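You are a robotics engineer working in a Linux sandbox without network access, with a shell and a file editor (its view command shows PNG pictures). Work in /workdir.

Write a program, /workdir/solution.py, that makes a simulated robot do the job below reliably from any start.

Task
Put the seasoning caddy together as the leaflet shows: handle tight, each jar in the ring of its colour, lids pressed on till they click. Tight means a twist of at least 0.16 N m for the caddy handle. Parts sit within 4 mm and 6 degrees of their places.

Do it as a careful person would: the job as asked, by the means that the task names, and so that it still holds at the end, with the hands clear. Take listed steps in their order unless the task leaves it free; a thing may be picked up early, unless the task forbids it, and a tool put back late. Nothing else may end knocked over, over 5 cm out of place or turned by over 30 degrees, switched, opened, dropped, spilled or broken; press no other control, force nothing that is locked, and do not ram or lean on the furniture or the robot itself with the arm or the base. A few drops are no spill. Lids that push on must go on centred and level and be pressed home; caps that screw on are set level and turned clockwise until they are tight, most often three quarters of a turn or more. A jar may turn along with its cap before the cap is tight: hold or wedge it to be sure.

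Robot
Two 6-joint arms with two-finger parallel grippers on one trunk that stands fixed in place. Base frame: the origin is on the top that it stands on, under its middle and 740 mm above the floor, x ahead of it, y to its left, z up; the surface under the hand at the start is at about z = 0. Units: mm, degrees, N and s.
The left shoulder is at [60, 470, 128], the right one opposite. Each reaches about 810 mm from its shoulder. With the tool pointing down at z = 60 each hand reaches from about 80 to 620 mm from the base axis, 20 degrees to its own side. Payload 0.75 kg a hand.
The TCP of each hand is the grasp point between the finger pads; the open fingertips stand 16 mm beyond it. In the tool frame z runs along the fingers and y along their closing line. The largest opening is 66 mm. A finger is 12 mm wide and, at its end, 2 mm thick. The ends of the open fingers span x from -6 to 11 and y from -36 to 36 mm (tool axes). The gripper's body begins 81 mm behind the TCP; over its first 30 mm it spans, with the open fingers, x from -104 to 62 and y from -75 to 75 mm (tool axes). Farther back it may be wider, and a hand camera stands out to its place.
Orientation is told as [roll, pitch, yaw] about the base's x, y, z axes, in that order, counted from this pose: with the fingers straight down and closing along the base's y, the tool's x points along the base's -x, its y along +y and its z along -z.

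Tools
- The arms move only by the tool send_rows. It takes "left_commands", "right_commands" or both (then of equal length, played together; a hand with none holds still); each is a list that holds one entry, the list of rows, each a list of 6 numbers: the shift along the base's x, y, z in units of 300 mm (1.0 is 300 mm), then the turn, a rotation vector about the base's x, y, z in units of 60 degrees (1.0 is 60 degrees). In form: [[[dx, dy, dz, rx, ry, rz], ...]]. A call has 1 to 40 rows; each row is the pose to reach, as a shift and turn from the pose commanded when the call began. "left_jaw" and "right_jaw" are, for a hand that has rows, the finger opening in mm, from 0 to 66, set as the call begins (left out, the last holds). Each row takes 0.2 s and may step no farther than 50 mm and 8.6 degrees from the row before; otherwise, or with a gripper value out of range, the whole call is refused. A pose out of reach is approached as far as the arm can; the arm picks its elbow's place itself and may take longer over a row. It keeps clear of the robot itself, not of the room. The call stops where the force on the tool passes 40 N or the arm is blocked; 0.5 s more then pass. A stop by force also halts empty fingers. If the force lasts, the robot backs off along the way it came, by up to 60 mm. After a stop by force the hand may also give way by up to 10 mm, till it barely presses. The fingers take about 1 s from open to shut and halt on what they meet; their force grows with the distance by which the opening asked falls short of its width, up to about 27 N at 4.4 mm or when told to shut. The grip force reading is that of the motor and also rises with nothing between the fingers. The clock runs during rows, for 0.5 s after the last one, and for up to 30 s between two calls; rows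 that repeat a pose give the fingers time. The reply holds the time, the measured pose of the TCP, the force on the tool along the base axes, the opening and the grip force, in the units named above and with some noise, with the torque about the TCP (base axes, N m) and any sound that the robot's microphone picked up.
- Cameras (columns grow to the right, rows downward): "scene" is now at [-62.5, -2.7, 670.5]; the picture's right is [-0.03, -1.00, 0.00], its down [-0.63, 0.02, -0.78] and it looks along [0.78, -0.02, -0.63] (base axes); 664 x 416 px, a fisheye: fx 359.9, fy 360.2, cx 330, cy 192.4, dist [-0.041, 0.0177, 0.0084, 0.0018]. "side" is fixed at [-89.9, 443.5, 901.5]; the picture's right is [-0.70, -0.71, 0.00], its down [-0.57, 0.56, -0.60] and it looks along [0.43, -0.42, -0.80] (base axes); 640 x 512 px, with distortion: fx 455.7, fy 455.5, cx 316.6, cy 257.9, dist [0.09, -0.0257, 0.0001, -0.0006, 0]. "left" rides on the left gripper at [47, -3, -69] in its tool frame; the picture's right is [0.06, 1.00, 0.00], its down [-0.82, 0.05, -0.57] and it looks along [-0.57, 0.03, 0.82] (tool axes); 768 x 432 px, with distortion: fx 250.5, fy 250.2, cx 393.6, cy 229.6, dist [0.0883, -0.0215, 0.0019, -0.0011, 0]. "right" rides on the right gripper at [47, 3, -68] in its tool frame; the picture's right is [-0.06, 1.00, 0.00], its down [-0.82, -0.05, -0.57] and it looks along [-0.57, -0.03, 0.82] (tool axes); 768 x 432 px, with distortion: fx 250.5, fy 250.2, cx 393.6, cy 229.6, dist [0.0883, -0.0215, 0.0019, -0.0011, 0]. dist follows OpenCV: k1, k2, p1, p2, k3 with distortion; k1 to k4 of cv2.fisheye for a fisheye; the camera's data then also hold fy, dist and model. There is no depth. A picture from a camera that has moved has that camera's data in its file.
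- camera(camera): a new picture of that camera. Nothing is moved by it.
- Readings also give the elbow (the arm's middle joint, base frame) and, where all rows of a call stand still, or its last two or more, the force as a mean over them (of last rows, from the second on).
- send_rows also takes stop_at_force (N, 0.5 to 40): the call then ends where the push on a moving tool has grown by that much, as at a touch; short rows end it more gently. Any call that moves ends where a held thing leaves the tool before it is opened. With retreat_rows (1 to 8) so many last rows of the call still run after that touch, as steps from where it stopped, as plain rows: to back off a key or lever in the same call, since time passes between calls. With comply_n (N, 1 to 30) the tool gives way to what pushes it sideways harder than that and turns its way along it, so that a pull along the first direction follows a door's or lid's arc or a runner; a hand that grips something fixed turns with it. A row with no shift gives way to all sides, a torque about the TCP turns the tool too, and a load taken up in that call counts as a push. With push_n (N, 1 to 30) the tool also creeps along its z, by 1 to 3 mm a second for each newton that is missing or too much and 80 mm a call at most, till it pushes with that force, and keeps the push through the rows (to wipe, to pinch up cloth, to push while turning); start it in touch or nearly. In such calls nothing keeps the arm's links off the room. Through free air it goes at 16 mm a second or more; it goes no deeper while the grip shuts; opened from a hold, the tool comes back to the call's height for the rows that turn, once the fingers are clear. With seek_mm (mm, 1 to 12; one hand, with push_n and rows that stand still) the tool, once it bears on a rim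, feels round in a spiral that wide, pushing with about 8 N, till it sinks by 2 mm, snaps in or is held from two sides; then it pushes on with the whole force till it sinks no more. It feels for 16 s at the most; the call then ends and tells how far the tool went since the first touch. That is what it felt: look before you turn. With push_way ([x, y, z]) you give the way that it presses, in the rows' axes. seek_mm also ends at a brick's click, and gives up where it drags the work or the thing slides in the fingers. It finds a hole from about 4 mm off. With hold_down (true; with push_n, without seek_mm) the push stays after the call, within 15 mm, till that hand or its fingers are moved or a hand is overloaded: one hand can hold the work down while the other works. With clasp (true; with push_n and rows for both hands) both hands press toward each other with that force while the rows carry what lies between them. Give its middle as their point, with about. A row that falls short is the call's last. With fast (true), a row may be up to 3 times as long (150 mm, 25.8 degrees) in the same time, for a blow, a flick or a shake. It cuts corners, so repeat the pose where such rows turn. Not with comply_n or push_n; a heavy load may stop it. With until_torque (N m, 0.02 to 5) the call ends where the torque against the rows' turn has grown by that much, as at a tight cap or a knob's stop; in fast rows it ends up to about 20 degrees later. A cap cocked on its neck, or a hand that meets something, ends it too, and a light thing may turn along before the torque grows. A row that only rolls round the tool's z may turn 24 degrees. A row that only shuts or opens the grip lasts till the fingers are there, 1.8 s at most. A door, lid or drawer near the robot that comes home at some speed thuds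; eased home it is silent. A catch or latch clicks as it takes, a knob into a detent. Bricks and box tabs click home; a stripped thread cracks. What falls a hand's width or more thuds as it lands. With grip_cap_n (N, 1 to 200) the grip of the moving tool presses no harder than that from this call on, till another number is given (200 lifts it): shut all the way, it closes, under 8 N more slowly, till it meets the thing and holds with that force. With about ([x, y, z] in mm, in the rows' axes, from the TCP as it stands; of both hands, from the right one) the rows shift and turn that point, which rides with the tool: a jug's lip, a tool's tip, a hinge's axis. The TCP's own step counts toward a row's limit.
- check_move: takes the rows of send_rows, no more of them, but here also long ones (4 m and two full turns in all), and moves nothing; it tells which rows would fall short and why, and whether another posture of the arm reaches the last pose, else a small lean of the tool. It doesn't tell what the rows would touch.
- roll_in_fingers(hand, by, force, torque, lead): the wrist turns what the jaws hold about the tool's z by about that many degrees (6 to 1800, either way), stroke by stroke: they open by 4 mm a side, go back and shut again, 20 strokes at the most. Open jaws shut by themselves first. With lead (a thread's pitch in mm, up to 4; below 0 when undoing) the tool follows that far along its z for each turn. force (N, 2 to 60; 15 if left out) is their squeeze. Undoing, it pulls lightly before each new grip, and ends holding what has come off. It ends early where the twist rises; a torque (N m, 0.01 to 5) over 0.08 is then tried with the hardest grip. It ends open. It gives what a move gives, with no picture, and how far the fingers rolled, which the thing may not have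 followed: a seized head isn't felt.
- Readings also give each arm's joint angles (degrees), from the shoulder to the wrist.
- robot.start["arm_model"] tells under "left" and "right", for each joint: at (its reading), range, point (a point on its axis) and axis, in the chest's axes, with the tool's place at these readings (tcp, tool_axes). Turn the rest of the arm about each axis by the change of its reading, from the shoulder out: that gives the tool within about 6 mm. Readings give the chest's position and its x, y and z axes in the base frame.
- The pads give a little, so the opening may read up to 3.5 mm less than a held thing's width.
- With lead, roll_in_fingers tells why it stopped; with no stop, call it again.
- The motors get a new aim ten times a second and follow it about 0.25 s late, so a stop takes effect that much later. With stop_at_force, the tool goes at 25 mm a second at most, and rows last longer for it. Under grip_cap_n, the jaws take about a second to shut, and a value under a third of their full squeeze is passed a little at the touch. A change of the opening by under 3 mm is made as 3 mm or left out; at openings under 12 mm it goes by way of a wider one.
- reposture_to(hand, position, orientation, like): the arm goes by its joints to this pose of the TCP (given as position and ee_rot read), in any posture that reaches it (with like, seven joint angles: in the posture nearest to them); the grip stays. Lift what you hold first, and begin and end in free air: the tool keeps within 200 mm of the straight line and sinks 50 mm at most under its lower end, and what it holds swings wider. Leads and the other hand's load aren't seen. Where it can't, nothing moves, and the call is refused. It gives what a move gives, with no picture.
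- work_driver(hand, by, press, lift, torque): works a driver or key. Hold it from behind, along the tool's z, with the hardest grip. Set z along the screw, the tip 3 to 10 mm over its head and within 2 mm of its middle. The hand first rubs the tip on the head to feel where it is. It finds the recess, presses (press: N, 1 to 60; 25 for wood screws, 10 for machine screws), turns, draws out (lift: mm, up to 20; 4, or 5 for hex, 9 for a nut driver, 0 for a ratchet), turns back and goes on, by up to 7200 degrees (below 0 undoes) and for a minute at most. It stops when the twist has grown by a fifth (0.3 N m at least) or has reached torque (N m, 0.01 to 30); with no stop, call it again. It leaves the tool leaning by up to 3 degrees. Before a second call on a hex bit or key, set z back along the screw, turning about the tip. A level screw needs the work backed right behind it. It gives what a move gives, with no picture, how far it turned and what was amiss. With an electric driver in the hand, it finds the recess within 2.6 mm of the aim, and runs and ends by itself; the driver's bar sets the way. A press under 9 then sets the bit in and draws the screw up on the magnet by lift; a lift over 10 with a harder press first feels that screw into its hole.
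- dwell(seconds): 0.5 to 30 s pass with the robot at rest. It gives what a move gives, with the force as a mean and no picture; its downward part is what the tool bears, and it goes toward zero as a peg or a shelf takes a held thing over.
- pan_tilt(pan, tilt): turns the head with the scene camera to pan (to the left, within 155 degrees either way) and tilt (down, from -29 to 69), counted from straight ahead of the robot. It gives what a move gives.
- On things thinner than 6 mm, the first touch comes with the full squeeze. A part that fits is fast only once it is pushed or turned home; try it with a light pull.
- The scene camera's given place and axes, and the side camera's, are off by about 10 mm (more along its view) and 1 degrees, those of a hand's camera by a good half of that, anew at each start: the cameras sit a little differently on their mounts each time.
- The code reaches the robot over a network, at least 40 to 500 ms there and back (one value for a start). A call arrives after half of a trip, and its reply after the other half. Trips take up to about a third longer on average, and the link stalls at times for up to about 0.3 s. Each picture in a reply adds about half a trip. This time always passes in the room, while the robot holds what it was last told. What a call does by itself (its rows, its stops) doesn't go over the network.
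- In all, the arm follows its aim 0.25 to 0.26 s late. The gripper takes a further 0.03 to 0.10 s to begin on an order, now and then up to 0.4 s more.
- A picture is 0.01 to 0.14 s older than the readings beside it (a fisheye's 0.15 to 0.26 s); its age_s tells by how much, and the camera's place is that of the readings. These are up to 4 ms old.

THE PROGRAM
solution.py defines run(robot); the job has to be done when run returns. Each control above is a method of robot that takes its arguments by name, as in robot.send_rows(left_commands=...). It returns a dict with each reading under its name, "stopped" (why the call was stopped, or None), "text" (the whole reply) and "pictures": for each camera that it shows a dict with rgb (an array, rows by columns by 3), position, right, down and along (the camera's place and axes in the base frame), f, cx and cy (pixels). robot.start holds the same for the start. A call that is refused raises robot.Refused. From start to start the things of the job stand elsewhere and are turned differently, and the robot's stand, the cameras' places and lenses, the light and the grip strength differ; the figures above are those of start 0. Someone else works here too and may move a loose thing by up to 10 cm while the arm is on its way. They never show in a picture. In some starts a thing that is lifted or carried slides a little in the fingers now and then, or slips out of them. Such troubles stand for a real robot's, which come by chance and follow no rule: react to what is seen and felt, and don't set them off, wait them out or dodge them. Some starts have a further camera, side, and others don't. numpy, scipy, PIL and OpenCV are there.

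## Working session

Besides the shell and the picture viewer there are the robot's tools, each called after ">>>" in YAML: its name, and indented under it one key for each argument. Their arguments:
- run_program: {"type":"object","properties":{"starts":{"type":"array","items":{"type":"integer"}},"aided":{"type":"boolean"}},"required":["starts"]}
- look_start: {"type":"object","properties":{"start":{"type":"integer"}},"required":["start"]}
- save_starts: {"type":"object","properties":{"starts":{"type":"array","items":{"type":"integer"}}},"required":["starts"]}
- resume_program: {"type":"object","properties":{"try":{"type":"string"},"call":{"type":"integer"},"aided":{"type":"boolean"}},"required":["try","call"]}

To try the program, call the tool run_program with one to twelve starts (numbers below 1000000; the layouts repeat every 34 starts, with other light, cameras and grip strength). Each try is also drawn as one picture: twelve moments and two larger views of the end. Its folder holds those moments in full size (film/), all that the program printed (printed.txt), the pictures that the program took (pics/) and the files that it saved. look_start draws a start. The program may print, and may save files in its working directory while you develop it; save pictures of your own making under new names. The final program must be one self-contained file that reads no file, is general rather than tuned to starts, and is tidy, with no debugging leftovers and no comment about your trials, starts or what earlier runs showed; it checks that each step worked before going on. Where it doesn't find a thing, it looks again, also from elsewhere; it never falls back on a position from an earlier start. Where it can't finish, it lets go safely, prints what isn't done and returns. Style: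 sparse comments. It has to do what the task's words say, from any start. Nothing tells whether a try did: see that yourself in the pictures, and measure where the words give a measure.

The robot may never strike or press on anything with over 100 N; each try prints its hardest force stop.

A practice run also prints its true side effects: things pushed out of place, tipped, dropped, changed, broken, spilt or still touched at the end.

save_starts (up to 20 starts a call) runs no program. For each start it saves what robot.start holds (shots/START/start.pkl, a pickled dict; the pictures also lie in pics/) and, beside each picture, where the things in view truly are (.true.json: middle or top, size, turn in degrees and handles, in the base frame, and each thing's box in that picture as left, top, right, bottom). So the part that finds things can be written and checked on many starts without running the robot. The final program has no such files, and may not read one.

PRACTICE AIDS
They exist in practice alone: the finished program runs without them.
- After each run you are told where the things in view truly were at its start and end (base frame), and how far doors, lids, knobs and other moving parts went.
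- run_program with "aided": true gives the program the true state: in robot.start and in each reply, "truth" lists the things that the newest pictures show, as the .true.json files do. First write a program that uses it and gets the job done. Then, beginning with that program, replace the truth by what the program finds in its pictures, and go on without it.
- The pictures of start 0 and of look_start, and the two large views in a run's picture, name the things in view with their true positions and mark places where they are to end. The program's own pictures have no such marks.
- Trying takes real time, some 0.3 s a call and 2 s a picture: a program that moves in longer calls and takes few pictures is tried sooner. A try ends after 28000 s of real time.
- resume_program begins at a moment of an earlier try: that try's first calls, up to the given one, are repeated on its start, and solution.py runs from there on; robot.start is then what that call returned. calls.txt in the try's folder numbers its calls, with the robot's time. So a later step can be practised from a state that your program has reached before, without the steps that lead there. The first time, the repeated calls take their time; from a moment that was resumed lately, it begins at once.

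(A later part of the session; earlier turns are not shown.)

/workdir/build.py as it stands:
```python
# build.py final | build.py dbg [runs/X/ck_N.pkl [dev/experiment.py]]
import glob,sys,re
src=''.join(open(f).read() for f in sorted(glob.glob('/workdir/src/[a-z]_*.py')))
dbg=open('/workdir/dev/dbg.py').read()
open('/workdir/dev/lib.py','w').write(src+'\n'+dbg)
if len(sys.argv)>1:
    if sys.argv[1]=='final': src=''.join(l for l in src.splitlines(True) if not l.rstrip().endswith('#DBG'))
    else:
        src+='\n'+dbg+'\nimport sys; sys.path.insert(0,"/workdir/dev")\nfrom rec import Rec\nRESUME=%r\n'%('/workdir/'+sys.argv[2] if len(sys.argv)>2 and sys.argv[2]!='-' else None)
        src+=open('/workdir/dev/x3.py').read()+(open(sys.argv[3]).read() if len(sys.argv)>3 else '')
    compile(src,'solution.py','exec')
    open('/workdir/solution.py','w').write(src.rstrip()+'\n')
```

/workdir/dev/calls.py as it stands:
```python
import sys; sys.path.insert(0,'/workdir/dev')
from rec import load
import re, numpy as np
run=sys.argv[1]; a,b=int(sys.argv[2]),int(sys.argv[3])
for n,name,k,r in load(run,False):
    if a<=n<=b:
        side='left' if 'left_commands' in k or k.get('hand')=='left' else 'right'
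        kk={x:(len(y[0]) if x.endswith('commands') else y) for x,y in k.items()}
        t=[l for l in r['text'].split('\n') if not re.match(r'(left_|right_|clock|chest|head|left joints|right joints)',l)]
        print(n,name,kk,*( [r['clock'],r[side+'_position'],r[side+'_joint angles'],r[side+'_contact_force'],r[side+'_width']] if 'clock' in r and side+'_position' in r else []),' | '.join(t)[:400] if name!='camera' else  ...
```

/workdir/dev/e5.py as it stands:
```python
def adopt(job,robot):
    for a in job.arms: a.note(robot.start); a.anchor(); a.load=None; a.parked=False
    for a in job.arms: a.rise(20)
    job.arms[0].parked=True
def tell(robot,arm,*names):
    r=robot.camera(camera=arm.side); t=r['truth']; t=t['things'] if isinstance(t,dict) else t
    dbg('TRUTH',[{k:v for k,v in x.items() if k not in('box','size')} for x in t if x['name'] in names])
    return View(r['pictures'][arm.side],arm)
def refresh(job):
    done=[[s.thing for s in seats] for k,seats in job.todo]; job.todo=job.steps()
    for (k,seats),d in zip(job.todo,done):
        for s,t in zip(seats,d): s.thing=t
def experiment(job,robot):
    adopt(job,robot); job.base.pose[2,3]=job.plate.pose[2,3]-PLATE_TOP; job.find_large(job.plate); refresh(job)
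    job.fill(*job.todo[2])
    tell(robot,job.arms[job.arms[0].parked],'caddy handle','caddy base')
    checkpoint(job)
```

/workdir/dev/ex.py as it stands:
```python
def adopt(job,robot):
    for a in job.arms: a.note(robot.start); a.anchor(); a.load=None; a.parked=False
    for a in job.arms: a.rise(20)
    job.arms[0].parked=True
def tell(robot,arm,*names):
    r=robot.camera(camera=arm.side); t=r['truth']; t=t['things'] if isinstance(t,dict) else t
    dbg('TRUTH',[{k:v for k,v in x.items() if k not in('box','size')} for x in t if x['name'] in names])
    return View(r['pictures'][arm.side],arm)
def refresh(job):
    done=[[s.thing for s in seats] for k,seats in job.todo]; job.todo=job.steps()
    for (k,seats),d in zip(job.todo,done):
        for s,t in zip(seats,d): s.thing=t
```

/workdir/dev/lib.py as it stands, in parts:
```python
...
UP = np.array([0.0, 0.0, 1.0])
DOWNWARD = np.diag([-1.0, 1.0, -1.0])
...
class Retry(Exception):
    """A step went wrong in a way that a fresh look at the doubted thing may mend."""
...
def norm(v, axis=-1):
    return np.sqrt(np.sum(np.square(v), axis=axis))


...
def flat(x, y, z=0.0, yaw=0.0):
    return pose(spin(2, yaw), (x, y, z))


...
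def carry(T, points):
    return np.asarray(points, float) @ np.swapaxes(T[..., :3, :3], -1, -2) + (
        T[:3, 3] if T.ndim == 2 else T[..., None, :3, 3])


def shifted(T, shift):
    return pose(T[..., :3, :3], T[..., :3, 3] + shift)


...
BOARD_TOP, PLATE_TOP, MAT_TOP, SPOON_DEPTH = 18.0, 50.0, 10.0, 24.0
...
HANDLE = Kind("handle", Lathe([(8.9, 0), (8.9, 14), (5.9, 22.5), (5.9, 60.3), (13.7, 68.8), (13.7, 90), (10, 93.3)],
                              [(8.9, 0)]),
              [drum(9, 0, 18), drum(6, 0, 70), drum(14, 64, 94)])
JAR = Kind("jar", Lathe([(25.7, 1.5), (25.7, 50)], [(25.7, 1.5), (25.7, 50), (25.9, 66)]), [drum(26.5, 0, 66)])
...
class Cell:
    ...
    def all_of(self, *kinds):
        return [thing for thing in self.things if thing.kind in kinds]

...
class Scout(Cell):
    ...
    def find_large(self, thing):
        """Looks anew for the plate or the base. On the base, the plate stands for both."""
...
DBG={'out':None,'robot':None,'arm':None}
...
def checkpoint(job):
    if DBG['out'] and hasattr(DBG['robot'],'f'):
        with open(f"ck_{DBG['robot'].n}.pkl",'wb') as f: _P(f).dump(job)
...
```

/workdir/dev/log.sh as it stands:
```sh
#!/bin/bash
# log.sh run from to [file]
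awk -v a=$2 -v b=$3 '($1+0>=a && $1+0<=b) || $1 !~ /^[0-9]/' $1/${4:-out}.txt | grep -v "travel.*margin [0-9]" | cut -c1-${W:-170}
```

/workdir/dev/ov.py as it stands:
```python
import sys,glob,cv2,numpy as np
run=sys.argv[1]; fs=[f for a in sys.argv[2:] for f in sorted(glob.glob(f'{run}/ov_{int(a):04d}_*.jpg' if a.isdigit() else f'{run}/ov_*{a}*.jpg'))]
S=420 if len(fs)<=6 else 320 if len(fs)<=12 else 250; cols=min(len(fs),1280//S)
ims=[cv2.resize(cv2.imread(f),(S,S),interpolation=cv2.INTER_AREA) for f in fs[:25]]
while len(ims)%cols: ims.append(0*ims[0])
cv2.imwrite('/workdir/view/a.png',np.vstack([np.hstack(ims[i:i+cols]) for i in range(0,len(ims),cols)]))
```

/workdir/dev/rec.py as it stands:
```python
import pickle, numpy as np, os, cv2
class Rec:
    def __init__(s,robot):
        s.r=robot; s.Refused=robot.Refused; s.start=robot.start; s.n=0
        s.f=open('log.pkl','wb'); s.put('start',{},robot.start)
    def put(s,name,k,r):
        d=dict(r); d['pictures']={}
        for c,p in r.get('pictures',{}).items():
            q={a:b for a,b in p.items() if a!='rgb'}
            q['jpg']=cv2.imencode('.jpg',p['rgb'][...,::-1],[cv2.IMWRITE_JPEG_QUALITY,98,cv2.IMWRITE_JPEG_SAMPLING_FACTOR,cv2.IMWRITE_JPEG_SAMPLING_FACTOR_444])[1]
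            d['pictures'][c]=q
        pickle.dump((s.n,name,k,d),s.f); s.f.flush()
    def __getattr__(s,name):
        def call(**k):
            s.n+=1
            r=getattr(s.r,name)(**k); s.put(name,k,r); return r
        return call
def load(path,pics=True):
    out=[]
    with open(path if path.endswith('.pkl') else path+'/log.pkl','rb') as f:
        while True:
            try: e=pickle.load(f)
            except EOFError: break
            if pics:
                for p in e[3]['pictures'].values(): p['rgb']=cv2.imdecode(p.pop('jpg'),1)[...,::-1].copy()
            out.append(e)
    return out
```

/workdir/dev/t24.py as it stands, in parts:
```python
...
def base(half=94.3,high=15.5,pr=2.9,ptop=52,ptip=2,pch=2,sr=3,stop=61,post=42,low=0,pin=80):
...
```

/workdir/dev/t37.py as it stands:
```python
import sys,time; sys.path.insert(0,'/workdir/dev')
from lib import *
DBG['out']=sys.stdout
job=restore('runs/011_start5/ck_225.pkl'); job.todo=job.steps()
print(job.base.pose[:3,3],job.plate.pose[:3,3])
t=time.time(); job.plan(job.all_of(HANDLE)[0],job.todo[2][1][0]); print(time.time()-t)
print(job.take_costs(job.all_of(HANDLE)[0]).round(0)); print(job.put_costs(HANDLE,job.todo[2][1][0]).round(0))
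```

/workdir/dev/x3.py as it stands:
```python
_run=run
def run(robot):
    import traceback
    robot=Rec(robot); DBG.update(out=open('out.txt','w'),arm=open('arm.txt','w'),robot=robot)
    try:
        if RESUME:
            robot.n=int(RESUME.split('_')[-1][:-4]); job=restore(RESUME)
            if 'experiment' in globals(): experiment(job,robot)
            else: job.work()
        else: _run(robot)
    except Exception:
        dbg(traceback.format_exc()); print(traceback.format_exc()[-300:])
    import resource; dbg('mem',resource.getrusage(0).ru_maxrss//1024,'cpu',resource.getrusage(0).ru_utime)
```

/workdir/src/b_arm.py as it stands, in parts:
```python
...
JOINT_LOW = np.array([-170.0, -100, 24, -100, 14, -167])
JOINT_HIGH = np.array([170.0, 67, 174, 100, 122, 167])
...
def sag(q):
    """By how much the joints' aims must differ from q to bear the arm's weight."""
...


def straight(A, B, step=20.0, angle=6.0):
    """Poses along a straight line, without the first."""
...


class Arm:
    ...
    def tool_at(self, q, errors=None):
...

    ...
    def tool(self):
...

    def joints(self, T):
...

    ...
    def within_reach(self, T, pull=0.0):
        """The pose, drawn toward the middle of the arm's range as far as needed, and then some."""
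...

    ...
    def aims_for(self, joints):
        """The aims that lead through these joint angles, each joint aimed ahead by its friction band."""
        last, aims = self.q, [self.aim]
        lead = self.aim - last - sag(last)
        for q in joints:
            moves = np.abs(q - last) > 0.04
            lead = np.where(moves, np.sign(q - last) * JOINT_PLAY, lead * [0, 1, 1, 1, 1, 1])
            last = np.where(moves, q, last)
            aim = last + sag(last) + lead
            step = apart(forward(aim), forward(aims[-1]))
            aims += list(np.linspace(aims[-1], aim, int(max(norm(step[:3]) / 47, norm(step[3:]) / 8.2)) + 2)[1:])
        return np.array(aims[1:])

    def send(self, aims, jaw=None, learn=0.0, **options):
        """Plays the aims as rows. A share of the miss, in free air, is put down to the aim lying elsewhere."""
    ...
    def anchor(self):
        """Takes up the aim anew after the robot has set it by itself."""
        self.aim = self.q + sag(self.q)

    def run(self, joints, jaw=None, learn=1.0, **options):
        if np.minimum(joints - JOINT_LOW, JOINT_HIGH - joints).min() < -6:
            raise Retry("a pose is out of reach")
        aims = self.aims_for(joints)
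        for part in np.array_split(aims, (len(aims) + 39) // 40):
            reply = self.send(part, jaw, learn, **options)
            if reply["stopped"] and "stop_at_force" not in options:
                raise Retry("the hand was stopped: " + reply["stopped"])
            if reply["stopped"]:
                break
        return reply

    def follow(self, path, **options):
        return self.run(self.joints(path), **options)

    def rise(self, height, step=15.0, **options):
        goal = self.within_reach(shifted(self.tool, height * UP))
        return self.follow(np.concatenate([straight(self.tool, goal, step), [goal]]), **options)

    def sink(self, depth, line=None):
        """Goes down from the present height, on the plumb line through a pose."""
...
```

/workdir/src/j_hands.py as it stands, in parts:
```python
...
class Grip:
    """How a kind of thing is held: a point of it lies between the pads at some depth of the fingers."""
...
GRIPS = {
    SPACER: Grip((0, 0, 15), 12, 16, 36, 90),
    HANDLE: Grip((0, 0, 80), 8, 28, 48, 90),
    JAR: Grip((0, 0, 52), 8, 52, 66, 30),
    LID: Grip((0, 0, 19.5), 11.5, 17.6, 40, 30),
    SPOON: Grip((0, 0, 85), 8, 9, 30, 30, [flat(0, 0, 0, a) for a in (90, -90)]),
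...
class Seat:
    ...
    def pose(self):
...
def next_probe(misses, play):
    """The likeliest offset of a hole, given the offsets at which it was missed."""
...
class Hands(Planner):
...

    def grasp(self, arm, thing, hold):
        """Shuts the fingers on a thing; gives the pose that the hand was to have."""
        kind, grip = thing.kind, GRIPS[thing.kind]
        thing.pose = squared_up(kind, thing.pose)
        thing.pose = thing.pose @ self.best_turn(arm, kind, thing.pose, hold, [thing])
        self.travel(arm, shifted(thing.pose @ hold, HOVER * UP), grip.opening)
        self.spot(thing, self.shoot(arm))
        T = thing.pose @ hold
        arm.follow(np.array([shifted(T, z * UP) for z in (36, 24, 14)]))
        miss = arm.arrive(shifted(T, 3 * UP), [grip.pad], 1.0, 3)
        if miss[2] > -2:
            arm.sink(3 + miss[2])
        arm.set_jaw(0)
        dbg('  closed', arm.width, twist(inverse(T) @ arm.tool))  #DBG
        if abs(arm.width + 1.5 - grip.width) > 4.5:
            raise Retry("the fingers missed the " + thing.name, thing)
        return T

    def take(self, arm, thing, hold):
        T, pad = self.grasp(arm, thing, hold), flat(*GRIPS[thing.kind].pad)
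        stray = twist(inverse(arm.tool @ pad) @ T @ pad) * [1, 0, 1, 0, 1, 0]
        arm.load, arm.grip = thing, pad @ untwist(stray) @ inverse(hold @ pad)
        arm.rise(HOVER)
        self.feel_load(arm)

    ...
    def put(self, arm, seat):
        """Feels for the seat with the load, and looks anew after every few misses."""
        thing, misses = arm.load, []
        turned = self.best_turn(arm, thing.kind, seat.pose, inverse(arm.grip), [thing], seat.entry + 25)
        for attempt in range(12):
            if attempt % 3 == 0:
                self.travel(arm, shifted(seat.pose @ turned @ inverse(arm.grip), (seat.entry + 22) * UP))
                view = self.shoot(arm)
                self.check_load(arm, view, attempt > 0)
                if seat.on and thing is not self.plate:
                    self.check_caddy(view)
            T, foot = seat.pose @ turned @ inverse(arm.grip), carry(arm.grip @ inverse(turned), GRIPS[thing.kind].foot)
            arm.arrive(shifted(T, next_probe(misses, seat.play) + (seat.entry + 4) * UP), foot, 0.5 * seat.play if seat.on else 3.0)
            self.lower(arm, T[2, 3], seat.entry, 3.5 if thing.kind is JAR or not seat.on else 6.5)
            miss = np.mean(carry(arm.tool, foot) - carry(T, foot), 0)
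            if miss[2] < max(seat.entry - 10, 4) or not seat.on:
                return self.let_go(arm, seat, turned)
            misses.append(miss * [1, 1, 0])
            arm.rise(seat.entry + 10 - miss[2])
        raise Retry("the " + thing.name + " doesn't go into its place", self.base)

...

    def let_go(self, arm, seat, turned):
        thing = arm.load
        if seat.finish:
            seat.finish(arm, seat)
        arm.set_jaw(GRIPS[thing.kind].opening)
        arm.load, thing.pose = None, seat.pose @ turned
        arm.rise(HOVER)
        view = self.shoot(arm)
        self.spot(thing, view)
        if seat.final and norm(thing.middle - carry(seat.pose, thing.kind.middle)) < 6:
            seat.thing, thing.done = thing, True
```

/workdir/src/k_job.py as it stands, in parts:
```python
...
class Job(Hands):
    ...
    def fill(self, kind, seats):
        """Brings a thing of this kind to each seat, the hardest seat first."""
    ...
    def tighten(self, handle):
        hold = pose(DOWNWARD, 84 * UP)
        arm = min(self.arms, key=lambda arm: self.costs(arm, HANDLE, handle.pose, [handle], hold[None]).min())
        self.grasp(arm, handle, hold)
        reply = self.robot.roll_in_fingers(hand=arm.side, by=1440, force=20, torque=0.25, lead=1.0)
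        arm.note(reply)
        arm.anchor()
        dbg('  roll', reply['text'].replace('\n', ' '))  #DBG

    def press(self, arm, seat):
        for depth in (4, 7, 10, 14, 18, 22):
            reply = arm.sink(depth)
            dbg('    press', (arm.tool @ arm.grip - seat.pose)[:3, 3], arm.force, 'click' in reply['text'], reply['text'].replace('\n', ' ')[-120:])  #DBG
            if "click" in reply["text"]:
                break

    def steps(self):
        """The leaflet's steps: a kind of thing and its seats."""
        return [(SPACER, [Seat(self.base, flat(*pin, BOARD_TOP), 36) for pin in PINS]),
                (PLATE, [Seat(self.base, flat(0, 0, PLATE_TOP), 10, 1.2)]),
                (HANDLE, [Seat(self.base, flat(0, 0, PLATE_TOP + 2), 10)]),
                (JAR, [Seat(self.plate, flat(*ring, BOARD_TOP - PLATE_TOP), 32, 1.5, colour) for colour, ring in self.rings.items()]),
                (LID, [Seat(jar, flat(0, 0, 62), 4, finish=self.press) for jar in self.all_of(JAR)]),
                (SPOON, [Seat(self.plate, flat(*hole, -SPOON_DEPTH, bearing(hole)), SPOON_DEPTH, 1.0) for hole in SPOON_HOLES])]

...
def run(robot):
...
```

View /workdir/view/a.png

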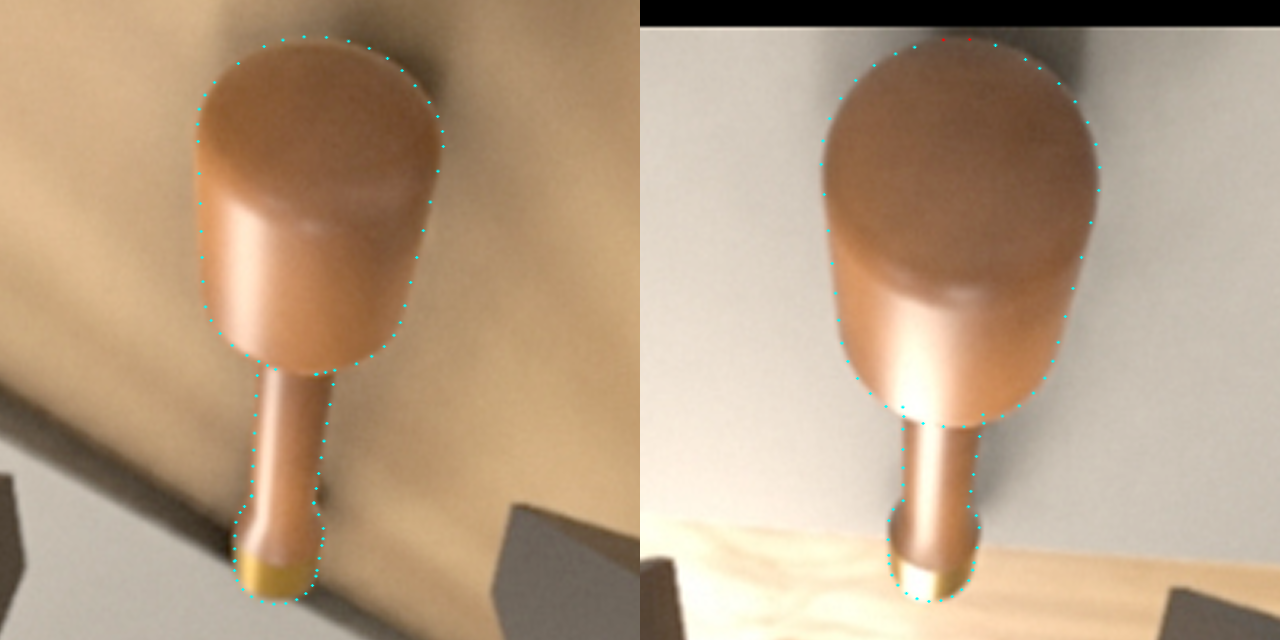

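```bash
cd /workdir
python3 - <<'E'
def sub(f,a,b,n=1):
    s=open(f).read(); assert a in s,(f,a); open(f,'w').write(s.replace(a,b,n))
def cut(f,a,b,new):
    s=open(f).read(); i=s.index(a); j=s.index(b,i) if b else len(s); open(f,'w').write(s[:i]+new+s[j:])
f='src/b_arm.py'
sub(f,"last, aims = self.q, [self.aim]","last, aims = self.meant, [self.aim]")
sub(f,"        self.aim = self.q + sag(self.q)\n","        self.aim, self.meant, self.landings = self.q + sag(self.q), self.q, 0\n")
cut(f,"    def run(self, joints","    def follow",'''    def run(self, joints, jaw=None, learn=1.0):
        if np.minimum(joints - JOINT_LOW, JOINT_HIGH - joints).min() < -6:
            raise Retry("a pose is out of reach")
        aims, self.meant = self.aims_for(joints), joints[-1]
        if learn == 1:
            self.landings = 0
        for part in np.array_split(aims, (len(aims) + 39) // 40):
            reply = self.send(part, jaw, learn)
            if reply["stopped"]:
                raise Retry("the hand was stopped: " + reply["stopped"])
        return reply

''')
cut(f,"    def rise(self",None,'''    def rise(self, height, **options):
        goal = self.within_reach(shifted(self.tool, height * UP))
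        return self.follow(np.concatenate([straight(self.tool, goal, 15), [goal]]), **options)

    def sink_to(self, T):
        return self.follow(np.concatenate([straight(self.tool_at(self.meant), T, 5), [T]]), learn=0.0)

    def relax(self):
        """Stops pressing, and stays where it is."""
        self.meant = self.q
        return self.send((self.q + sag(self.q))[None])

    def set_jaw(self, width):
        return self.send(self.aim[None], width)

    def arrive(self, T, points, within, tries=4, stroke=1.0):
        """Comes down on a pose, always from the same side, till these points of the tool are true to it."""
        q = self.joints(T)
        back = self.joints(shifted(T, 12 * UP)) - q
        back = stroke * np.where(back < 0, -1, 1) * np.maximum(np.abs(back), 0.5)
        for attempt in range(tries):
            self.landings += 1
            self.run(q + back * np.array([1, 1, 0.5, 0, 0])[:, None], learn=max(0.9 / self.landings, 0.25))
            miss = carry(self.tool, points) - carry(T, points)
            dbg('    arrive', miss.mean(0), norm(miss[:, :2]).max())  #DBG
            if norm(miss[:, :2]).max() < within * (1 + 0.15 * attempt) and np.abs(miss[:, 2]).max() < 3:
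                break


''')
f='src/j_hands.py'
sub(f,"HANDLE: Grip((0, 0, 80), 8, 28, 48, 90)","HANDLE: Grip((0, 0, 32), 12, 12, 46, 90)")
sub(f,"def grasp(self, arm, thing, hold):","def grasp(self, arm, thing, hold, width):")
sub(f,"""        miss = arm.arrive(shifted(T, 3 * UP), [grip.pad], 1.0, 3)
        if miss[2] > -2:
            arm.sink(3 + miss[2])
""","""        arm.arrive(shifted(T, 3.5 * UP), [grip.pad], 1.3, 3, 0.6)
        arm.sink_to(T)
""")
sub(f,"abs(arm.width + 1.5 - grip.width) > 4.5","abs(arm.width + 1.5 - width) > 4.5")
sub(f,"T, pad = self.grasp(arm, thing, hold), flat(*GRIPS[thing.kind].pad)","T, pad = self.grasp(arm, thing, hold, GRIPS[thing.kind].width), flat(*GRIPS[thing.kind].pad)")
cut(f,"            arm.arrive(shifted(T, next_probe","    def let_go",'''            aim = shifted(T, next_probe(misses, seat.play))
            arm.arrive(shifted(aim, (seat.entry + 4) * UP), foot, 0.6 * seat.play if seat.on else 3.0)
            self.lower(arm, aim, seat.entry, 3.5 if thing.kind is JAR else 5.5)
            miss = np.mean(carry(arm.tool, foot) - carry(T, foot), 0)
            dbg('   probe', aim[:2, 3] - T[:2, 3], miss - seat.entry * UP)  #DBG
            if miss[2] < max(seat.entry - 10, 3.5) or not seat.on:
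                return self.let_go(arm, seat, turned)
            misses.append(miss * [1, 1, 0])
            arm.rise(seat.entry + 8 - miss[2], learn=0.0)
        raise Retry("the " + thing.name + " doesn't go into its place", self.base)

    @staticmethod
    def lower(arm, home, entry, push):
        """Lowers the hand step by step, the shortest ones at the entry and at home, till the load bears."""
        high, idle = entry + 4, arm.force[2]
        lead = arm.tool[2, 3] - home[2, 3] - high
        while high > -10:
            high -= 3.5 if high > entry - 5 else np.clip(high - 2, 3.5, 9)
            arm.sink_to(shifted(home, high * UP))
            now = arm.tool[2, 3] - home[2, 3]
            dbg('    sink', high, now, arm.force - idle * UP, (arm.tool - home)[:2, 3])  #DBG
            if arm.force[2] - idle > (push if now > 2 else 3.5) or now - high - lead > (7 if now > 2 else 4):
                break

''')
sub(f,"        arm.set_jaw(GRIPS[thing.kind].opening)\n        arm.load, thing.pose","        arm.relax()\n        arm.set_jaw(GRIPS[thing.kind].opening)\n        arm.load, thing.pose")
sub(f,"for attempt in range(12):\n            if attempt % 3 == 0:","for attempt in range(16):\n            if attempt % 4 == 0:")
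f='src/k_job.py'
sub(f,"self.grasp(arm, handle, hold)","self.grasp(arm, handle, hold, 27.5)")
sub(f,"flat(0, 0, PLATE_TOP + 2), 10)","flat(0, 0, PLATE_TOP + 4), 8, 1.3)")
sub(f,"""        for depth in (4, 7, 10, 14, 18, 22):
            reply = arm.sink(depth)
""","""        T = arm.tool
        for depth in (7, 11, 15, 19, 23, 27, 31):
            reply = arm.sink_to(shifted(T, -depth * UP))
""")
E
cat dev/ex.py > dev/e5.py; cat >> dev/e5.py <<'E'
def experiment(job,robot):
    adopt(job,robot); job.base.pose[2,3]=job.plate.pose[2,3]-PLATE_TOP; job.find_large(job.plate); refresh(job)
    job.fill(*job.todo[2])
    tell(robot,job.arms[job.arms[0].parked],'caddy handle','caddy base')
    checkpoint(job)
    job.tighten(job.all_of(HANDLE)[0]); arm=job.arms[job.arms[0].parked]
    tell(robot,arm,'caddy handle','caddy base')
    arm.set_jaw(50); arm.rise(50); job.all_of(HANDLE)[0].pose[2,3]-=4
    checkpoint(job)
    job.fill(*job.todo[3])
    checkpoint(job)
E
python3 build.py dbg runs/011_start5/ck_225.pkl dev/e5.py; sed -i 's/^print(job.base/for a in job.arms: a.anchor()\nprint(job.base/' dev/t37.py; python3 dev/t37.py
cat > dev/s.sh <<'E'
#!/bin/bash
# s.sh run [from [to]]: short log
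awk -v a=${2:-0} -v b=${3:-99999} '($1+0>=a && $1+0<=b) || $1 !~ /^[0-9]/' $1/out.txt | grep -v "travel.*margin [0-9]\| arrive \| sink \| sight \|  caddy 0\.[5-9]\|^[0-9]* found\|^[0-9]* spoon\|refit" | sed 's/\.0\b//g; s/  */ /g' | cut -c1-${W:-150}
E
chmod +x dev/s.sh
```

```text
[ 3.00512506e+02 -1.33484844e+02 -2.97304278e-01] [ 299.33858335 -130.26662226   50.02679893]
 plan handle [495 143 11.9] 86.25 left hold 5 cost 10.82 0.04 0.00 to [301 -133 53.7] 0.00 True
0.270458459854126
[[ 0.  0.  0.  1.  2.  4.  7. inf inf inf inf inf inf inf inf inf inf inf
   8.  4.  2.  1.  0.  0.  0.]
 [inf inf inf inf inf inf inf inf inf inf inf inf inf inf inf inf inf inf
  inf inf inf inf inf inf inf]]
[[inf inf inf inf  9.  7.  5.  4.  2.  4. inf inf inf inf inf  5.  2.  4.
   5.  7.  9. inf inf inf inf]
 [inf inf inf inf  9.  7.  5.  4.  2.  1.  1.  0.  0.  0.  1.  1.  2.  4.
   5.  7.  9. inf inf inf inf]]
```

>>> resume_program:
  try: "010_start5"
  call: 180
  aided: true

```text
start 5: the program ran to its end; ended at 576 s after 74 calls; force stops 0; side effects: none; picture: runs/019_start5/film.png
truly, at the start (base frame, mm): caddy base middle [300.0, -130.0, 31.0], turned -90.0 degrees; brass spacer middle [167.0, 232.0, 13.0], turned -54.0 degrees; brass spacer middle [440.0, 229.0, 23.0], turned -114.0 degrees; brass spacer middle [515.0, 274.0, 13.0], turned -156.0 degrees; brass spacer middle [331.0, 305.0, 13.0], turned 80.0 degrees; jar holder plate middle [325.0, 110.0, 23.0], turned -90.0 degrees; chilli flake jar middle [446.0, -231.0, 38.0], turned -152.0 degrees; seasoning spoon middle [420.0, -310.0, 65.0], turned -90.0 degrees; sugar jar middle [288.0, -382.0, 43.0], turned 77.0 degrees; seasoning spoon middle [420.0, -380.0, 65.0],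 turned -90.0 degrees; peanut jar middle [340.0, -456.0, 43.0], turned -90.0 degrees; seasoning spoon middle [420.0, -450.0, 65.0], turned -90.0 degrees; green chilli jar middle [268.0, -603.0, 33.0], turned 141.0 degrees; seasoning spoon middle [420.0, -520.0, 65.0], turned -90.0 degrees; caddy handle middle [492.0, 149.0, 12.0], turned 141.0 degrees; jar lid middle [251.0, -463.0, 23.0], turned 5.0 degrees
truly, at the end (base frame, mm): caddy base middle [302.0, -129.0, 31.0], turned -88.0 degrees; brass spacer middle [220.0, -52.0, 31.0], turned -151.0 degrees; brass spacer middle [378.0, -45.0, 31.0], turned 56.0 degrees; jar holder plate middle [303.0, -130.0, 37.0], turned -88.0 degrees; chilli flake jar middle [446.0, -231.0, 38.0], turned -152.0 degrees; seasoning spoon middle [420.0, -310.0, 65.0], turned -90.0 degrees; sugar jar middle [288.0, -382.0, 43.0], turned 77.0 degrees; seasoning spoon middle [420.0, -380.0, 65.0], turned -90.0 degrees; peanut jar middle [340.0, -456.0, 43.0], turned -90.0 degrees; seasoning spoon middle [420.0, -450.0, 65.0], turned -90.0 degrees; green chilli jar middle [268.0, -603.0, 33.0], turned 141.0 degrees; seasoning spoon middle [420.0, -520.0, 65.0], turned -90.0 degrees; caddy handle middle [302.0, -129.0, 100.0], turned -89.0 degrees; jar lid middle [251.0, -463.0, 23.0], turned 5.0 degrees; jar lid middle [250.0, -326.0, 23.0], turned 29.0 degrees; jar lid middle [155.0, -262.0, 13.0], turned 62.0 degrees
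^^^^^^^^^^^^^^^^^^^^^^^^^^^^^^^^^^^
  File "solution.py", line 286, in follow
    return self.run(self.joints(path), **options)
           ~~~~~~~~^^^^^^^^^^^^^^^^^^^^^^^^^^^^^^
  File "solution.py", line 275, in run
    raise Retry("a pose is out of reach")
<run_path>.Retry: a pose is out of reach
```

```bash
cd /workdir && W=600 dev/s.sh runs/019_start5
```

```text
233 find_large plate 0.77 [3.8 -3.4 0 0 0 2.5]
233 plan handle [495 143 11.9] 86.25 left hold 5 cost 10.82 0.04 0.00 to [304 -137 54] 0.00 True
236 spot handle 0.40 [0.5 0 0 0 0 -0.3]
242 closed 10.40 [0.7 0.2 -0.3 -0.1 0 0.1]
245 load 10.40 0.67 24 [-0.3 0.2 -0.1 0 0.7 -0.1] 0.62 23 [0.5 0 2.2 0 3.4 0.1] 
253 probe [0 0] [0.9 -1.8 0.1]
260 probe [0 0.5] [0.7 -0.7 0]
265 probe [-0.5 0.5] [0.7 -0.8 0.4]
271 probe [-0.5 1] [0.6 -1.4 0.4]
274 load 10.70 0.43 26 [-0.8 -0.3 0.6 0 -1.2 0.5] 0.45 30 [-0.9 0 5.5 0 0.4 0.1] alt
284 probe [-0.5 1] [0.3 1.3 -12]
288 spot handle 0.40 [-2.6 3.8 0.4 0 0 0]
288 PUT handle True 495.20
289 TRUTH [{'name': 'caddy base', 'centre': [302, -129, 31], 'yaw': -88, 'tilt': 0, 'foot_top_z': [0, 62]}, {'name': 'caddy handle', 'centre': [302, -129, 101], 'yaw': 117, 'tilt': 0, 'foot_top_z': [54, 148]}]
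292 spot handle 0.42 [0.7 -0.1 0 0 0 0]
296 closed 26.40 [-0.4 -0.2 1.5 0 0.1 0.1]
297 roll clock: 574.3 left_position: [281.4, 419.7, 255.1] left_ee_rot: [-0.4, 3.3, -66.1] left_contact_force: [0.1, -0.2, -0.2] left_mean force: [0.57, 0.03, 0.11] left_wrist_torque: [-0.01, 0.03, -0.03] left_width: 45.8 left_finger_force: 0.2 left_joint angles: [14.8, -23.2, 0, 108, -2.4, 97.6, -51.5] left_elbow: [-0.9, 486, 426.9] right_position: [299.4, -125.2, 125.2] right_ee_rot: [-2.7, 0.9, -120] right_contact_force: [1.7, 2.1, 2] right_mean force: [1.41, 1.9, 2.09] right_wrist_torque: [0.03, 0.03, 0.14] right_width: 66.1 right_finger_force: 0.1 right_joint angles: [53.9, 13.7, 0, 91.9,
298 TRUTH [{'name': 'caddy base', 'centre': [302, -129, 31], 'yaw': -88, 'tilt': 0, 'foot_top_z': [0, 62]}, {'name': 'caddy handle', 'centre': [302, -129, 100], 'yaw': -89, 'tilt': 0, 'foot_top_z': [53, 147]}]
299 Traceback (most recent call last):
 File "solution.py", line 1665, in run
 if 'experiment' in globals(): experiment(job,robot)
 ~~~~~~~~~~^^^^^^^^^^^
 File "solution.py", line 1690, in experiment
 arm.set_jaw(50); arm.rise(50); job.all_of(HANDLE)[0].pose[2,3]-=4
 ~~~~~~~~^^^^
 File "solution.py", line 290, in rise
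 return self.follow(np.concatenate([straight(self.tool, goal, 15), [goal]]), **options)
 ~~~~~~~~~~~^^^^^^^^^^^^^^^^^^^^^^^^^^^^^^^^^^^^^^^^^^^^^^^^^^^^^^^^^^^^^^^^^^^^
 File "solution.py", line 286, in follow
 return self.run(self.joints(path), **options)
 ~~~~~~~~^^^^^^^^^^^^^^^^^^^^^^^^^^^^^^
 File "solution.py", line 275, in run
 raise Retry("a pose is out of reach")
<run_path>.Retry: a pose is out of reach

299 mem 154 cpu 2.49
```

```bash
cd /workdir && python3 dev/calls.py runs/019_start5 296 297 | cut -c1-900; grep -a " roll" runs/019_start5/out.txt | cut -c600-; W=120 dev/log.sh runs/019_start5 246 284 | cut -d' ' -f2- | tr -s ' ' | tr '\n' ';'; python3 dev/ov.py runs/019_start5 245 274 288 292
```

```text
296 send_rows {'right_commands': 1, 'right_jaw': 0.0} 511.8 [298.6, -126.7, 139.1] [54.1, 12.4, 0.0, 91.0, 2.4, 75.6, 49.0] [0.7, 0.2, 1.0] 26.4 
297 roll_in_fingers {'hand': 'right', 'by': 1440, 'force': 20, 'torque': 0.25, 'lead': 1.0} 574.3 [299.4, -125.2, 125.2] [53.9, 13.7, 0.0, 91.9, 2.9, 73.8, 173.0] [1.7, 2.1, 2.0] 66.1 fingers rolled: 208.0 | strokes: 4
3.7, 0.0, 91.9, 2.9, 73.8, 173.0] right_elbow: [135.9, -366.1, 404.9] chest position: [0.1, 0.0, 128.1] chest axes: [[1.0, 0.0, 0.0], [0.0, 1.0, 0.0], [0.0, 0.0, 1.0]] head pan, tilt: [0.1, 57.9] fingers rolled: 208.0 strokes: 4
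 arrive [2.4 -1.5 -3.1] 2.84; arrive [1.9 -1.1 1.8] 2.22; arrive [-1.4 0.3 0.4] 1.43; arrive [0.2 0.7 1.4] 0.76; sink 8.50 9.08 [-0.2 -1.8 -0.4] [-0.1 0.6]; sink 5.00 8.13 [-0.7 -1.5 -0.3] [0 -0.2]; sink 1.50 7.97 [-0.7 -1.2 4.3] [0.3 -1.0]; sink -2.00 7.92 [-0.5 -0.9 5.3] [0.5 -1.2]; probe [0 0] [0.9 -1.8 0.1]; arrive [-0.9 1.3 -0.8] 1.55; arrive [-0.1 -1.2 2.5] 1.22; arrive [0.1 -0.2 -1.0] 0.17; sink 8.50 8.65 [-0.1 -1.1 1.2] [0 -0.3]; sink 5.00 8.17 [0.5 -2.1 3.9] [0.2 -0.7]; sink 1.50 7.89 [0.1 0.5 4.7] [0.5 -0.7]; probe [0 0.5] [0.7 -0.7 0]; arrive [0.6 0.4 -0.4] 0.75; sink 8.50 9.54 [0.1 -0.6 -0.1] [0.6 -0.3]; sink 5.00 8.19 [0.8 -1.1 1.9] [0.6 -0.4]; sink 1.50 8.35 [-0.1 0.4 3.8] [0.9 -1.0]; probe [-0.5 0.5] [0.7 -0.8 0.4]; arrive [0.1 0.2 0.5] 0.25; sink 8.50 8.30 [0.8 -1.2 0.1] [0 0]; sink 5.00 8.06 [-0.5 -0.4 2.1] [0.2 -0.9]; sink 1.50 8.01 [-0.4 1.0 4.1] [0.3 -1.4]; sink -2.00 8.13 [0.2 -2.3 5.6] [0.6 -1.8]; probe [-0.5 1.0] [0.6 -1.4 0.4]; load 10.70 0.43 26 [-0.8 -0.3 0.6 0 -1.2 0.5] 0.45 30 [-0.9 0 5.5 0 0.4 0.1] alt; caddy 0.87 113 [0 0.1 -0.1 0 0 -0.1] 0.87 113 [0 0.1 -0.1 0 0 -0.1]; arrive [0 0.9 7.5] 0.89; arrive [0.8 -1.6 -0.3] 1.77; arrive [0.2 1.3 0.3] 1.34; arrive [1.0 -0.5 0.3] 1.13; sink 8.50 7.51 [0.7 -2.3 -0.5] [0.4 0.6]; sink 5.00 5.01 [0 0.3 -0.7] [0.5 0.5]; sink 1.50 3.04 [-0.3 1.1 -1.6] [0.6 0.5]; sink -2.00 0.50 [0.9 -2.3 0] [1.3 -0.4]; sink -5.50 -3.98 [-1.1 2.7 1.4] [0.7 0.2]; sink -9.00 -4.06 [-2.2 4.0 3.9] [0.7 0.2]; probe [-0.5 1.0] [0.3 1.3 -12.0]; File "solution.py", line 1665, in run; if 'experiment' in globals(): experiment(job,robot); ~~~~~~~~~~^^^^^^^^^^^; File "solution.py", line 1690, in experiment; arm.set_jaw(50); arm.rise(50); job.all_of(HANDLE)[0].pose[2,3]-=4; ~~~~~~~~^^^^; File "solution.py", line 290, in rise; return self.follow(np.concatenate([straight(self.tool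, goal, 15), [goal]]), **options); ~~~~~~~~~~~^^^^^^^^^^^^^^^^^^^^^^^^^^^^^^^^^^^^^^^^^^^^^^^^^^^^^^^^^^^^^^^^^^^^; File "solution.py", line 286, in follow; return self.run(self.joints(path), **options); ~~~~~~~~^^^^^^^^^^^^^^^^^^^^^^^^^^^^^^; File "solution.py", line 275, in run; raise Retry("a pose is out of reach");a pose is out of reach;;
```

View /workdir/view/a.png

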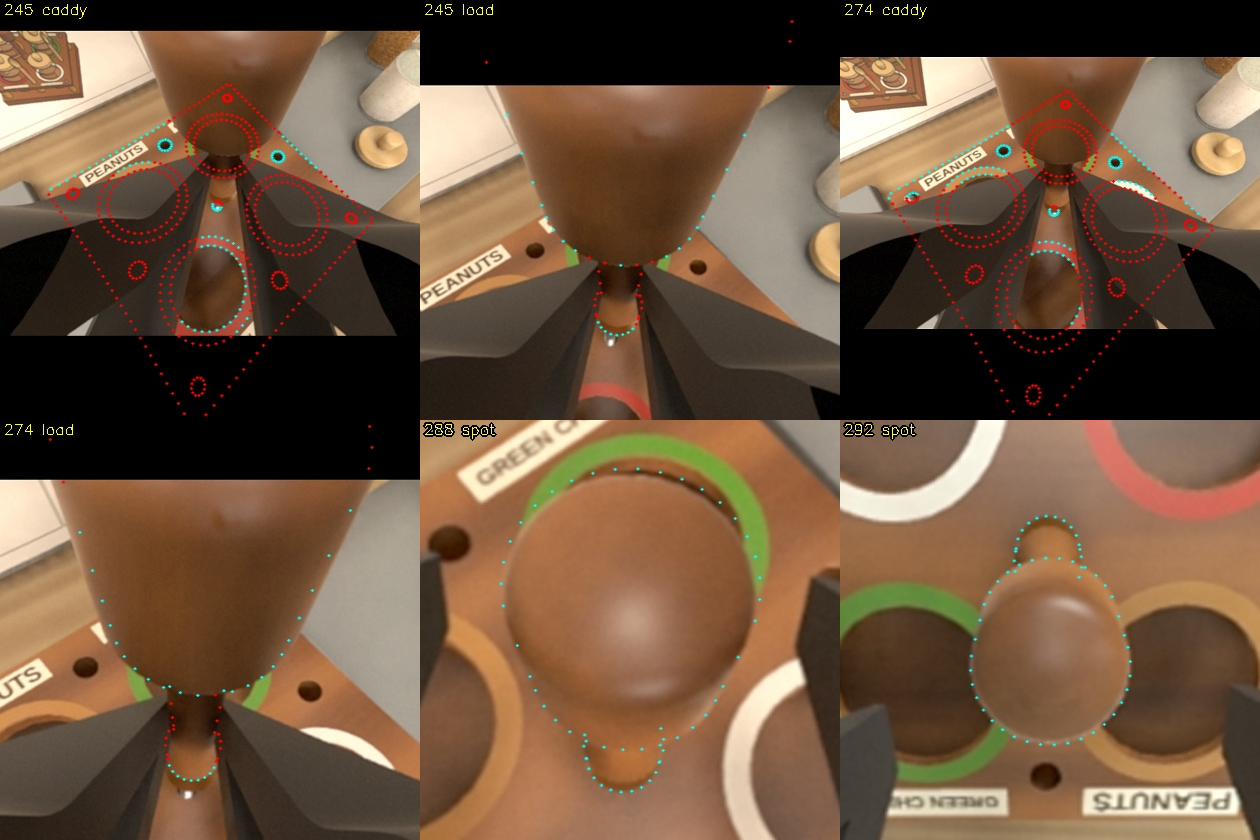

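```bash
cd /workdir && head -3 runs/019_start5/calls.txt; tail -12 runs/019_start5/calls.txt; ls runs/019_start5/*.pkl
```

```text
1 2.3 s send_rows
2 4.2 s send_rows
3 5.5 s pan_tilt
243 495.4 s camera
244 495.8 s camera
245 502.6 s send_rows
246 506.1 s send_rows
247 506.3 s camera
248 507.7 s send_rows
249 509.4 s send_rows
250 510.5 s send_rows
251 511.8 s send_rows
252 574.3 s roll_in_fingers
253 574.6 s camera
254 575.8 s send_rows
runs/019_start5/ck_233.pkl
runs/019_start5/ck_289.pkl
runs/019_start5/log.pkl
```

```bash
cd /workdir && cp runs/019_start5/ck_289.pkl runs/019_start5/ck_244.pkl && cat dev/ex.py > dev/e7.py; cat >> dev/e7.py <<'E'
def experiment(job,robot):
    handle=job.all_of(HANDLE)[0]; arm=job.arms[1]; handle.pose=job.todo[2][1][0].pose
    hold=pose(DOWNWARD,84*UP)
    job.grasp(arm,handle,hold,27.5); q=arm.q.copy(); q=arm.meant.copy()
    for stroke in range(6):
        arm.set_jaw(44)
        q[5]=arm.q[5]
        arm.run(np.linspace(q,np.r_[q[:5],-150],2),learn=0.0); q[5]=-150
        arm.set_jaw(0); stop=None
        while q[5]<149 and not stop:
            aims=arm.aim+np.arange(1,13)[:,None]*[0,0,0,0,0,5.0]; q[5]+=60; arm.meant=q.copy()
            r=arm.send(aims,until_torque=0.25); stop=r['stopped']
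            dbg('turn',arm.q[5],arm.tool[:3,3],arm.force,100*np.array(r['right_wrist_torque']),arm.width,stop,r['text'].split('\n')[-1][:80])
        tell(robot,arm,'caddy handle','caddy base')
        if stop: break
    for i in range(6):
        aims=arm.aim+np.array([1,2,2,2])[:,None]*[0,0,0,0,0,1.5]
        r=arm.send(aims)
        dbg('more',arm.q[5],arm.tool[:3,3],arm.force,100*np.array(r['right_wrist_torque']),arm.width,r['stopped'],r['text'].split('\n')[-1][:80])
    tell(robot,arm,'caddy handle','caddy base')
    arm.set_jaw(46); arm.rise(50)
    checkpoint(job)
E
python3 build.py dbg runs/019_start5/ck_244.pkl dev/e7.py
```

```text
(no output)
```

>>> resume_program:
  try: "019_start5"
  call: 244
  aided: true

```text
start 5: the program ran to its end; ended at 537 s after 18 calls; force stops 0; side effects: none; picture: runs/020_start5/film.png
truly, at the start (base frame, mm): caddy base middle [300.0, -130.0, 31.0], turned -90.0 degrees; brass spacer middle [167.0, 232.0, 13.0], turned -54.0 degrees; brass spacer middle [440.0, 229.0, 23.0], turned -114.0 degrees; brass spacer middle [515.0, 274.0, 13.0], turned -156.0 degrees; brass spacer middle [331.0, 305.0, 13.0], turned 80.0 degrees; jar holder plate middle [325.0, 110.0, 23.0], turned -90.0 degrees; chilli flake jar middle [446.0, -231.0, 38.0], turned -152.0 degrees; seasoning spoon middle [420.0, -310.0, 65.0], turned -90.0 degrees; sugar jar middle [288.0, -382.0, 43.0], turned 77.0 degrees; seasoning spoon middle [420.0, -380.0, 65.0], turned -90.0 degrees; peanut jar middle [340.0, -456.0, 43.0], turned -90.0 degrees; seasoning spoon middle [420.0, -450.0, 65.0], turned -90.0 degrees; green chilli jar middle [268.0, -603.0, 33.0], turned 141.0 degrees; seasoning spoon middle [420.0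, -520.0, 65.0], turned -90.0 degrees; caddy handle middle [492.0, 149.0, 12.0], turned 141.0 degrees; jar lid middle [251.0, -463.0, 23.0], turned 5.0 degrees
truly, at the end (base frame, mm): caddy base middle [301.0, -131.0, 31.0], turned -89.0 degrees; brass spacer middle [220.0, -53.0, 31.0], turned -152.0 degrees; brass spacer middle [379.0, -49.0, 31.0], turned 55.0 degrees; jar holder plate middle [302.0, -132.0, 37.0], turned -89.0 degrees; chilli flake jar middle [446.0, -231.0, 38.0], turned -152.0 degrees; seasoning spoon middle [420.0, -310.0, 65.0], turned -90.0 degrees; sugar jar middle [288.0, -382.0, 43.0], turned 77.0 degrees; seasoning spoon middle [420.0, -380.0, 65.0], turned -90.0 degrees; peanut jar middle [340.0, -456.0, 43.0], turned -90.0 degrees; seasoning spoon middle [420.0, -450.0, 65.0], turned -90.0 degrees; green chilli jar middle [268.0, -603.0, 33.0], turned 141.0 degrees; seasoning spoon middle [420.0, -520.0, 65.0], turned -90.0 degrees; caddy handle middle [301.0, -131.0, 100.0], turned 179.0 degrees; jar lid middle [251.0, -463.0, 23.0], turned 5.0 degrees; jar lid middle [250.0, -326.0, 23.0], turned 29.0 degrees; jar lid middle [155.0, -262.0, 13.0], turned 62.0 degrees
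tattr(s.r,name)(**k); s.put(name,k,r); return r
           ~~~~~~~~~~~~^^
Refused: row 2 steps farther than a row can; nothing moved
```

```bash
cd /workdir && W=230 dev/s.sh runs/020_start5 | sed "s/'name': //g; s/'centre': //g; s/'foot_top_z': //g"
```

```text
247 spot handle 0.42 [-1.7 3.3 0.1 0 0 0]
251 closed 26.10 [-0.5 0.4 -0.8 0.1 -0.2 -0.2]
255 turn -90.61 [301 -133 135] [-0.9 -1.5 0.5] [21 -4 9] 26.40 None head pan, tilt: [0.1, 57.9]
256 turn -30.72 [302 -134 135] [1.5 1.4 0] [2 29 7] 26.10 None head pan, tilt: [0.1, 57.9]
257 turn 29.46 [303 -135 135] [1.7 -0.3 1] [34 10 9] 26.40 None head pan, tilt: [0.1, 57.9]
258 turn 89.30 [303 -137 135] [1.4 1.4 5.2] [-15 6 14] 26.40 None head pan, tilt: [0.1, 57.9]
259 turn 149.23 [302 -137 135] [0.1 -2.3 4.7] [-13 24 13] 26.40 None head pan, tilt: [0.1, 57.9]
260 TRUTH [{'caddy base', [301, -131, 31], 'yaw': -89, 'tilt': 0, [0, 62]}, {'caddy handle', [301, -131, 100], 'yaw': 179, 'tilt': 0, [53, 147]}]
262 Traceback (most recent call last):
 File "solution.py", line 1665, in run
 if 'experiment' in globals(): experiment(job,robot)
 ~~~~~~~~~~^^^^^^^^^^^
 File "solution.py", line 1690, in experiment
 arm.run(np.linspace(q,np.r_[q[:5],-150],2),learn=0); q[5]=-150
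 ~~~~~~~^^^^^^^^^^^^^^^^^^^^^^^^^^^^^^^^^^^^^^^^^^^^^^
 File "solution.py", line 280, in run
 reply = self.send(part, jaw, learn)
 File "solution.py", line 261, in send
 reply = self.robot.send_rows(**options)
 File "/workdir/dev/rec.py", line 16, in call
 r=getattr(s.r,name)(**k); s.put(name,k,r); return r
 ~~~~~~~~~~~~^^
Refused: row 2 steps farther than a row can; nothing moved

262 mem 120 cpu 0.66
```

```bash
cd /workdir && sed -i 's/np.r_\[q\[:5\],-150\],2)/np.r_[q[:5],-150],40)/; s/range(6):\n        arm.set_jaw(44)/X/; s/,r\[.text.\].split(.\\n.)\[-1\]\[:80\])/,[l for l in r["text"].split("\\n") if "sound" in l or "heard" in l])/' dev/e7.py && python3 build.py dbg runs/019_start5/ck_244.pkl dev/e7.py
```

```text
(no output)
```

>>> resume_program:
  try: "019_start5"
  call: 244
  aided: true

```text
start 5: the program ran to its end; ended at 677 s after 66 calls; force stops 0; side effects: none; picture: runs/021_start5/film.png
truly, at the start (base frame, mm): caddy base middle [300.0, -130.0, 31.0], turned -90.0 degrees; brass spacer middle [167.0, 232.0, 13.0], turned -54.0 degrees; brass spacer middle [440.0, 229.0, 23.0], turned -114.0 degrees; brass spacer middle [515.0, 274.0, 13.0], turned -156.0 degrees; brass spacer middle [331.0, 305.0, 13.0], turned 80.0 degrees; jar holder plate middle [325.0, 110.0, 23.0], turned -90.0 degrees; chilli flake jar middle [446.0, -231.0, 38.0], turned -152.0 degrees; seasoning spoon middle [420.0, -310.0, 65.0], turned -90.0 degrees; sugar jar middle [288.0, -382.0, 43.0], turned 77.0 degrees; seasoning spoon middle [420.0, -380.0, 65.0], turned -90.0 degrees; peanut jar middle [340.0, -456.0, 43.0], turned -90.0 degrees; seasoning spoon middle [420.0, -450.0, 65.0], turned -90.0 degrees; green chilli jar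 middle [268.0, -603.0, 33.0], turned 141.0 degrees; seasoning spoon middle [420.0, -520.0, 65.0], turned -90.0 degrees; caddy handle middle [492.0, 149.0, 12.0], turned 141.0 degrees; jar lid middle [251.0, -463.0, 23.0], turned 5.0 degrees
truly, at the end (base frame, mm): caddy base middle [299.0, -130.0, 31.0], turned -93.0 degrees; brass spacer middle [382.0, -53.0, 31.0], turned 51.0 degrees; jar holder plate middle [300.0, -131.0, 37.0], turned -93.0 degrees; chilli flake jar middle [446.0, -231.0, 38.0], turned -152.0 degrees; seasoning spoon middle [420.0, -310.0, 65.0], turned -90.0 degrees; sugar jar middle [288.0, -382.0, 43.0], turned 77.0 degrees; seasoning spoon middle [420.0, -380.0, 65.0], turned -90.0 degrees; peanut jar middle [340.0, -456.0, 43.0], turned -90.0 degrees; seasoning spoon middle [420.0, -450.0, 65.0], turned -90.0 degrees; green chilli jar middle [268.0, -603.0, 33.0], turned 141.0 degrees; seasoning spoon middle [420.0, -520.0, 65.0], turned -90.0 degrees; caddy handle middle [299.0, -130.0, 97.0], turned 95.0 degrees; jar lid middle [251.0, -463.0, 23.0], turned 5.0 degrees; jar lid middle [250.0, -326.0, 23.0], turned 29.0 degrees; jar lid middle [155.0, -262.0, 13.0], turned 62.0 degrees; jar lid middle [178.0, -594.0, 13.0], turned -32.0 degrees
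```

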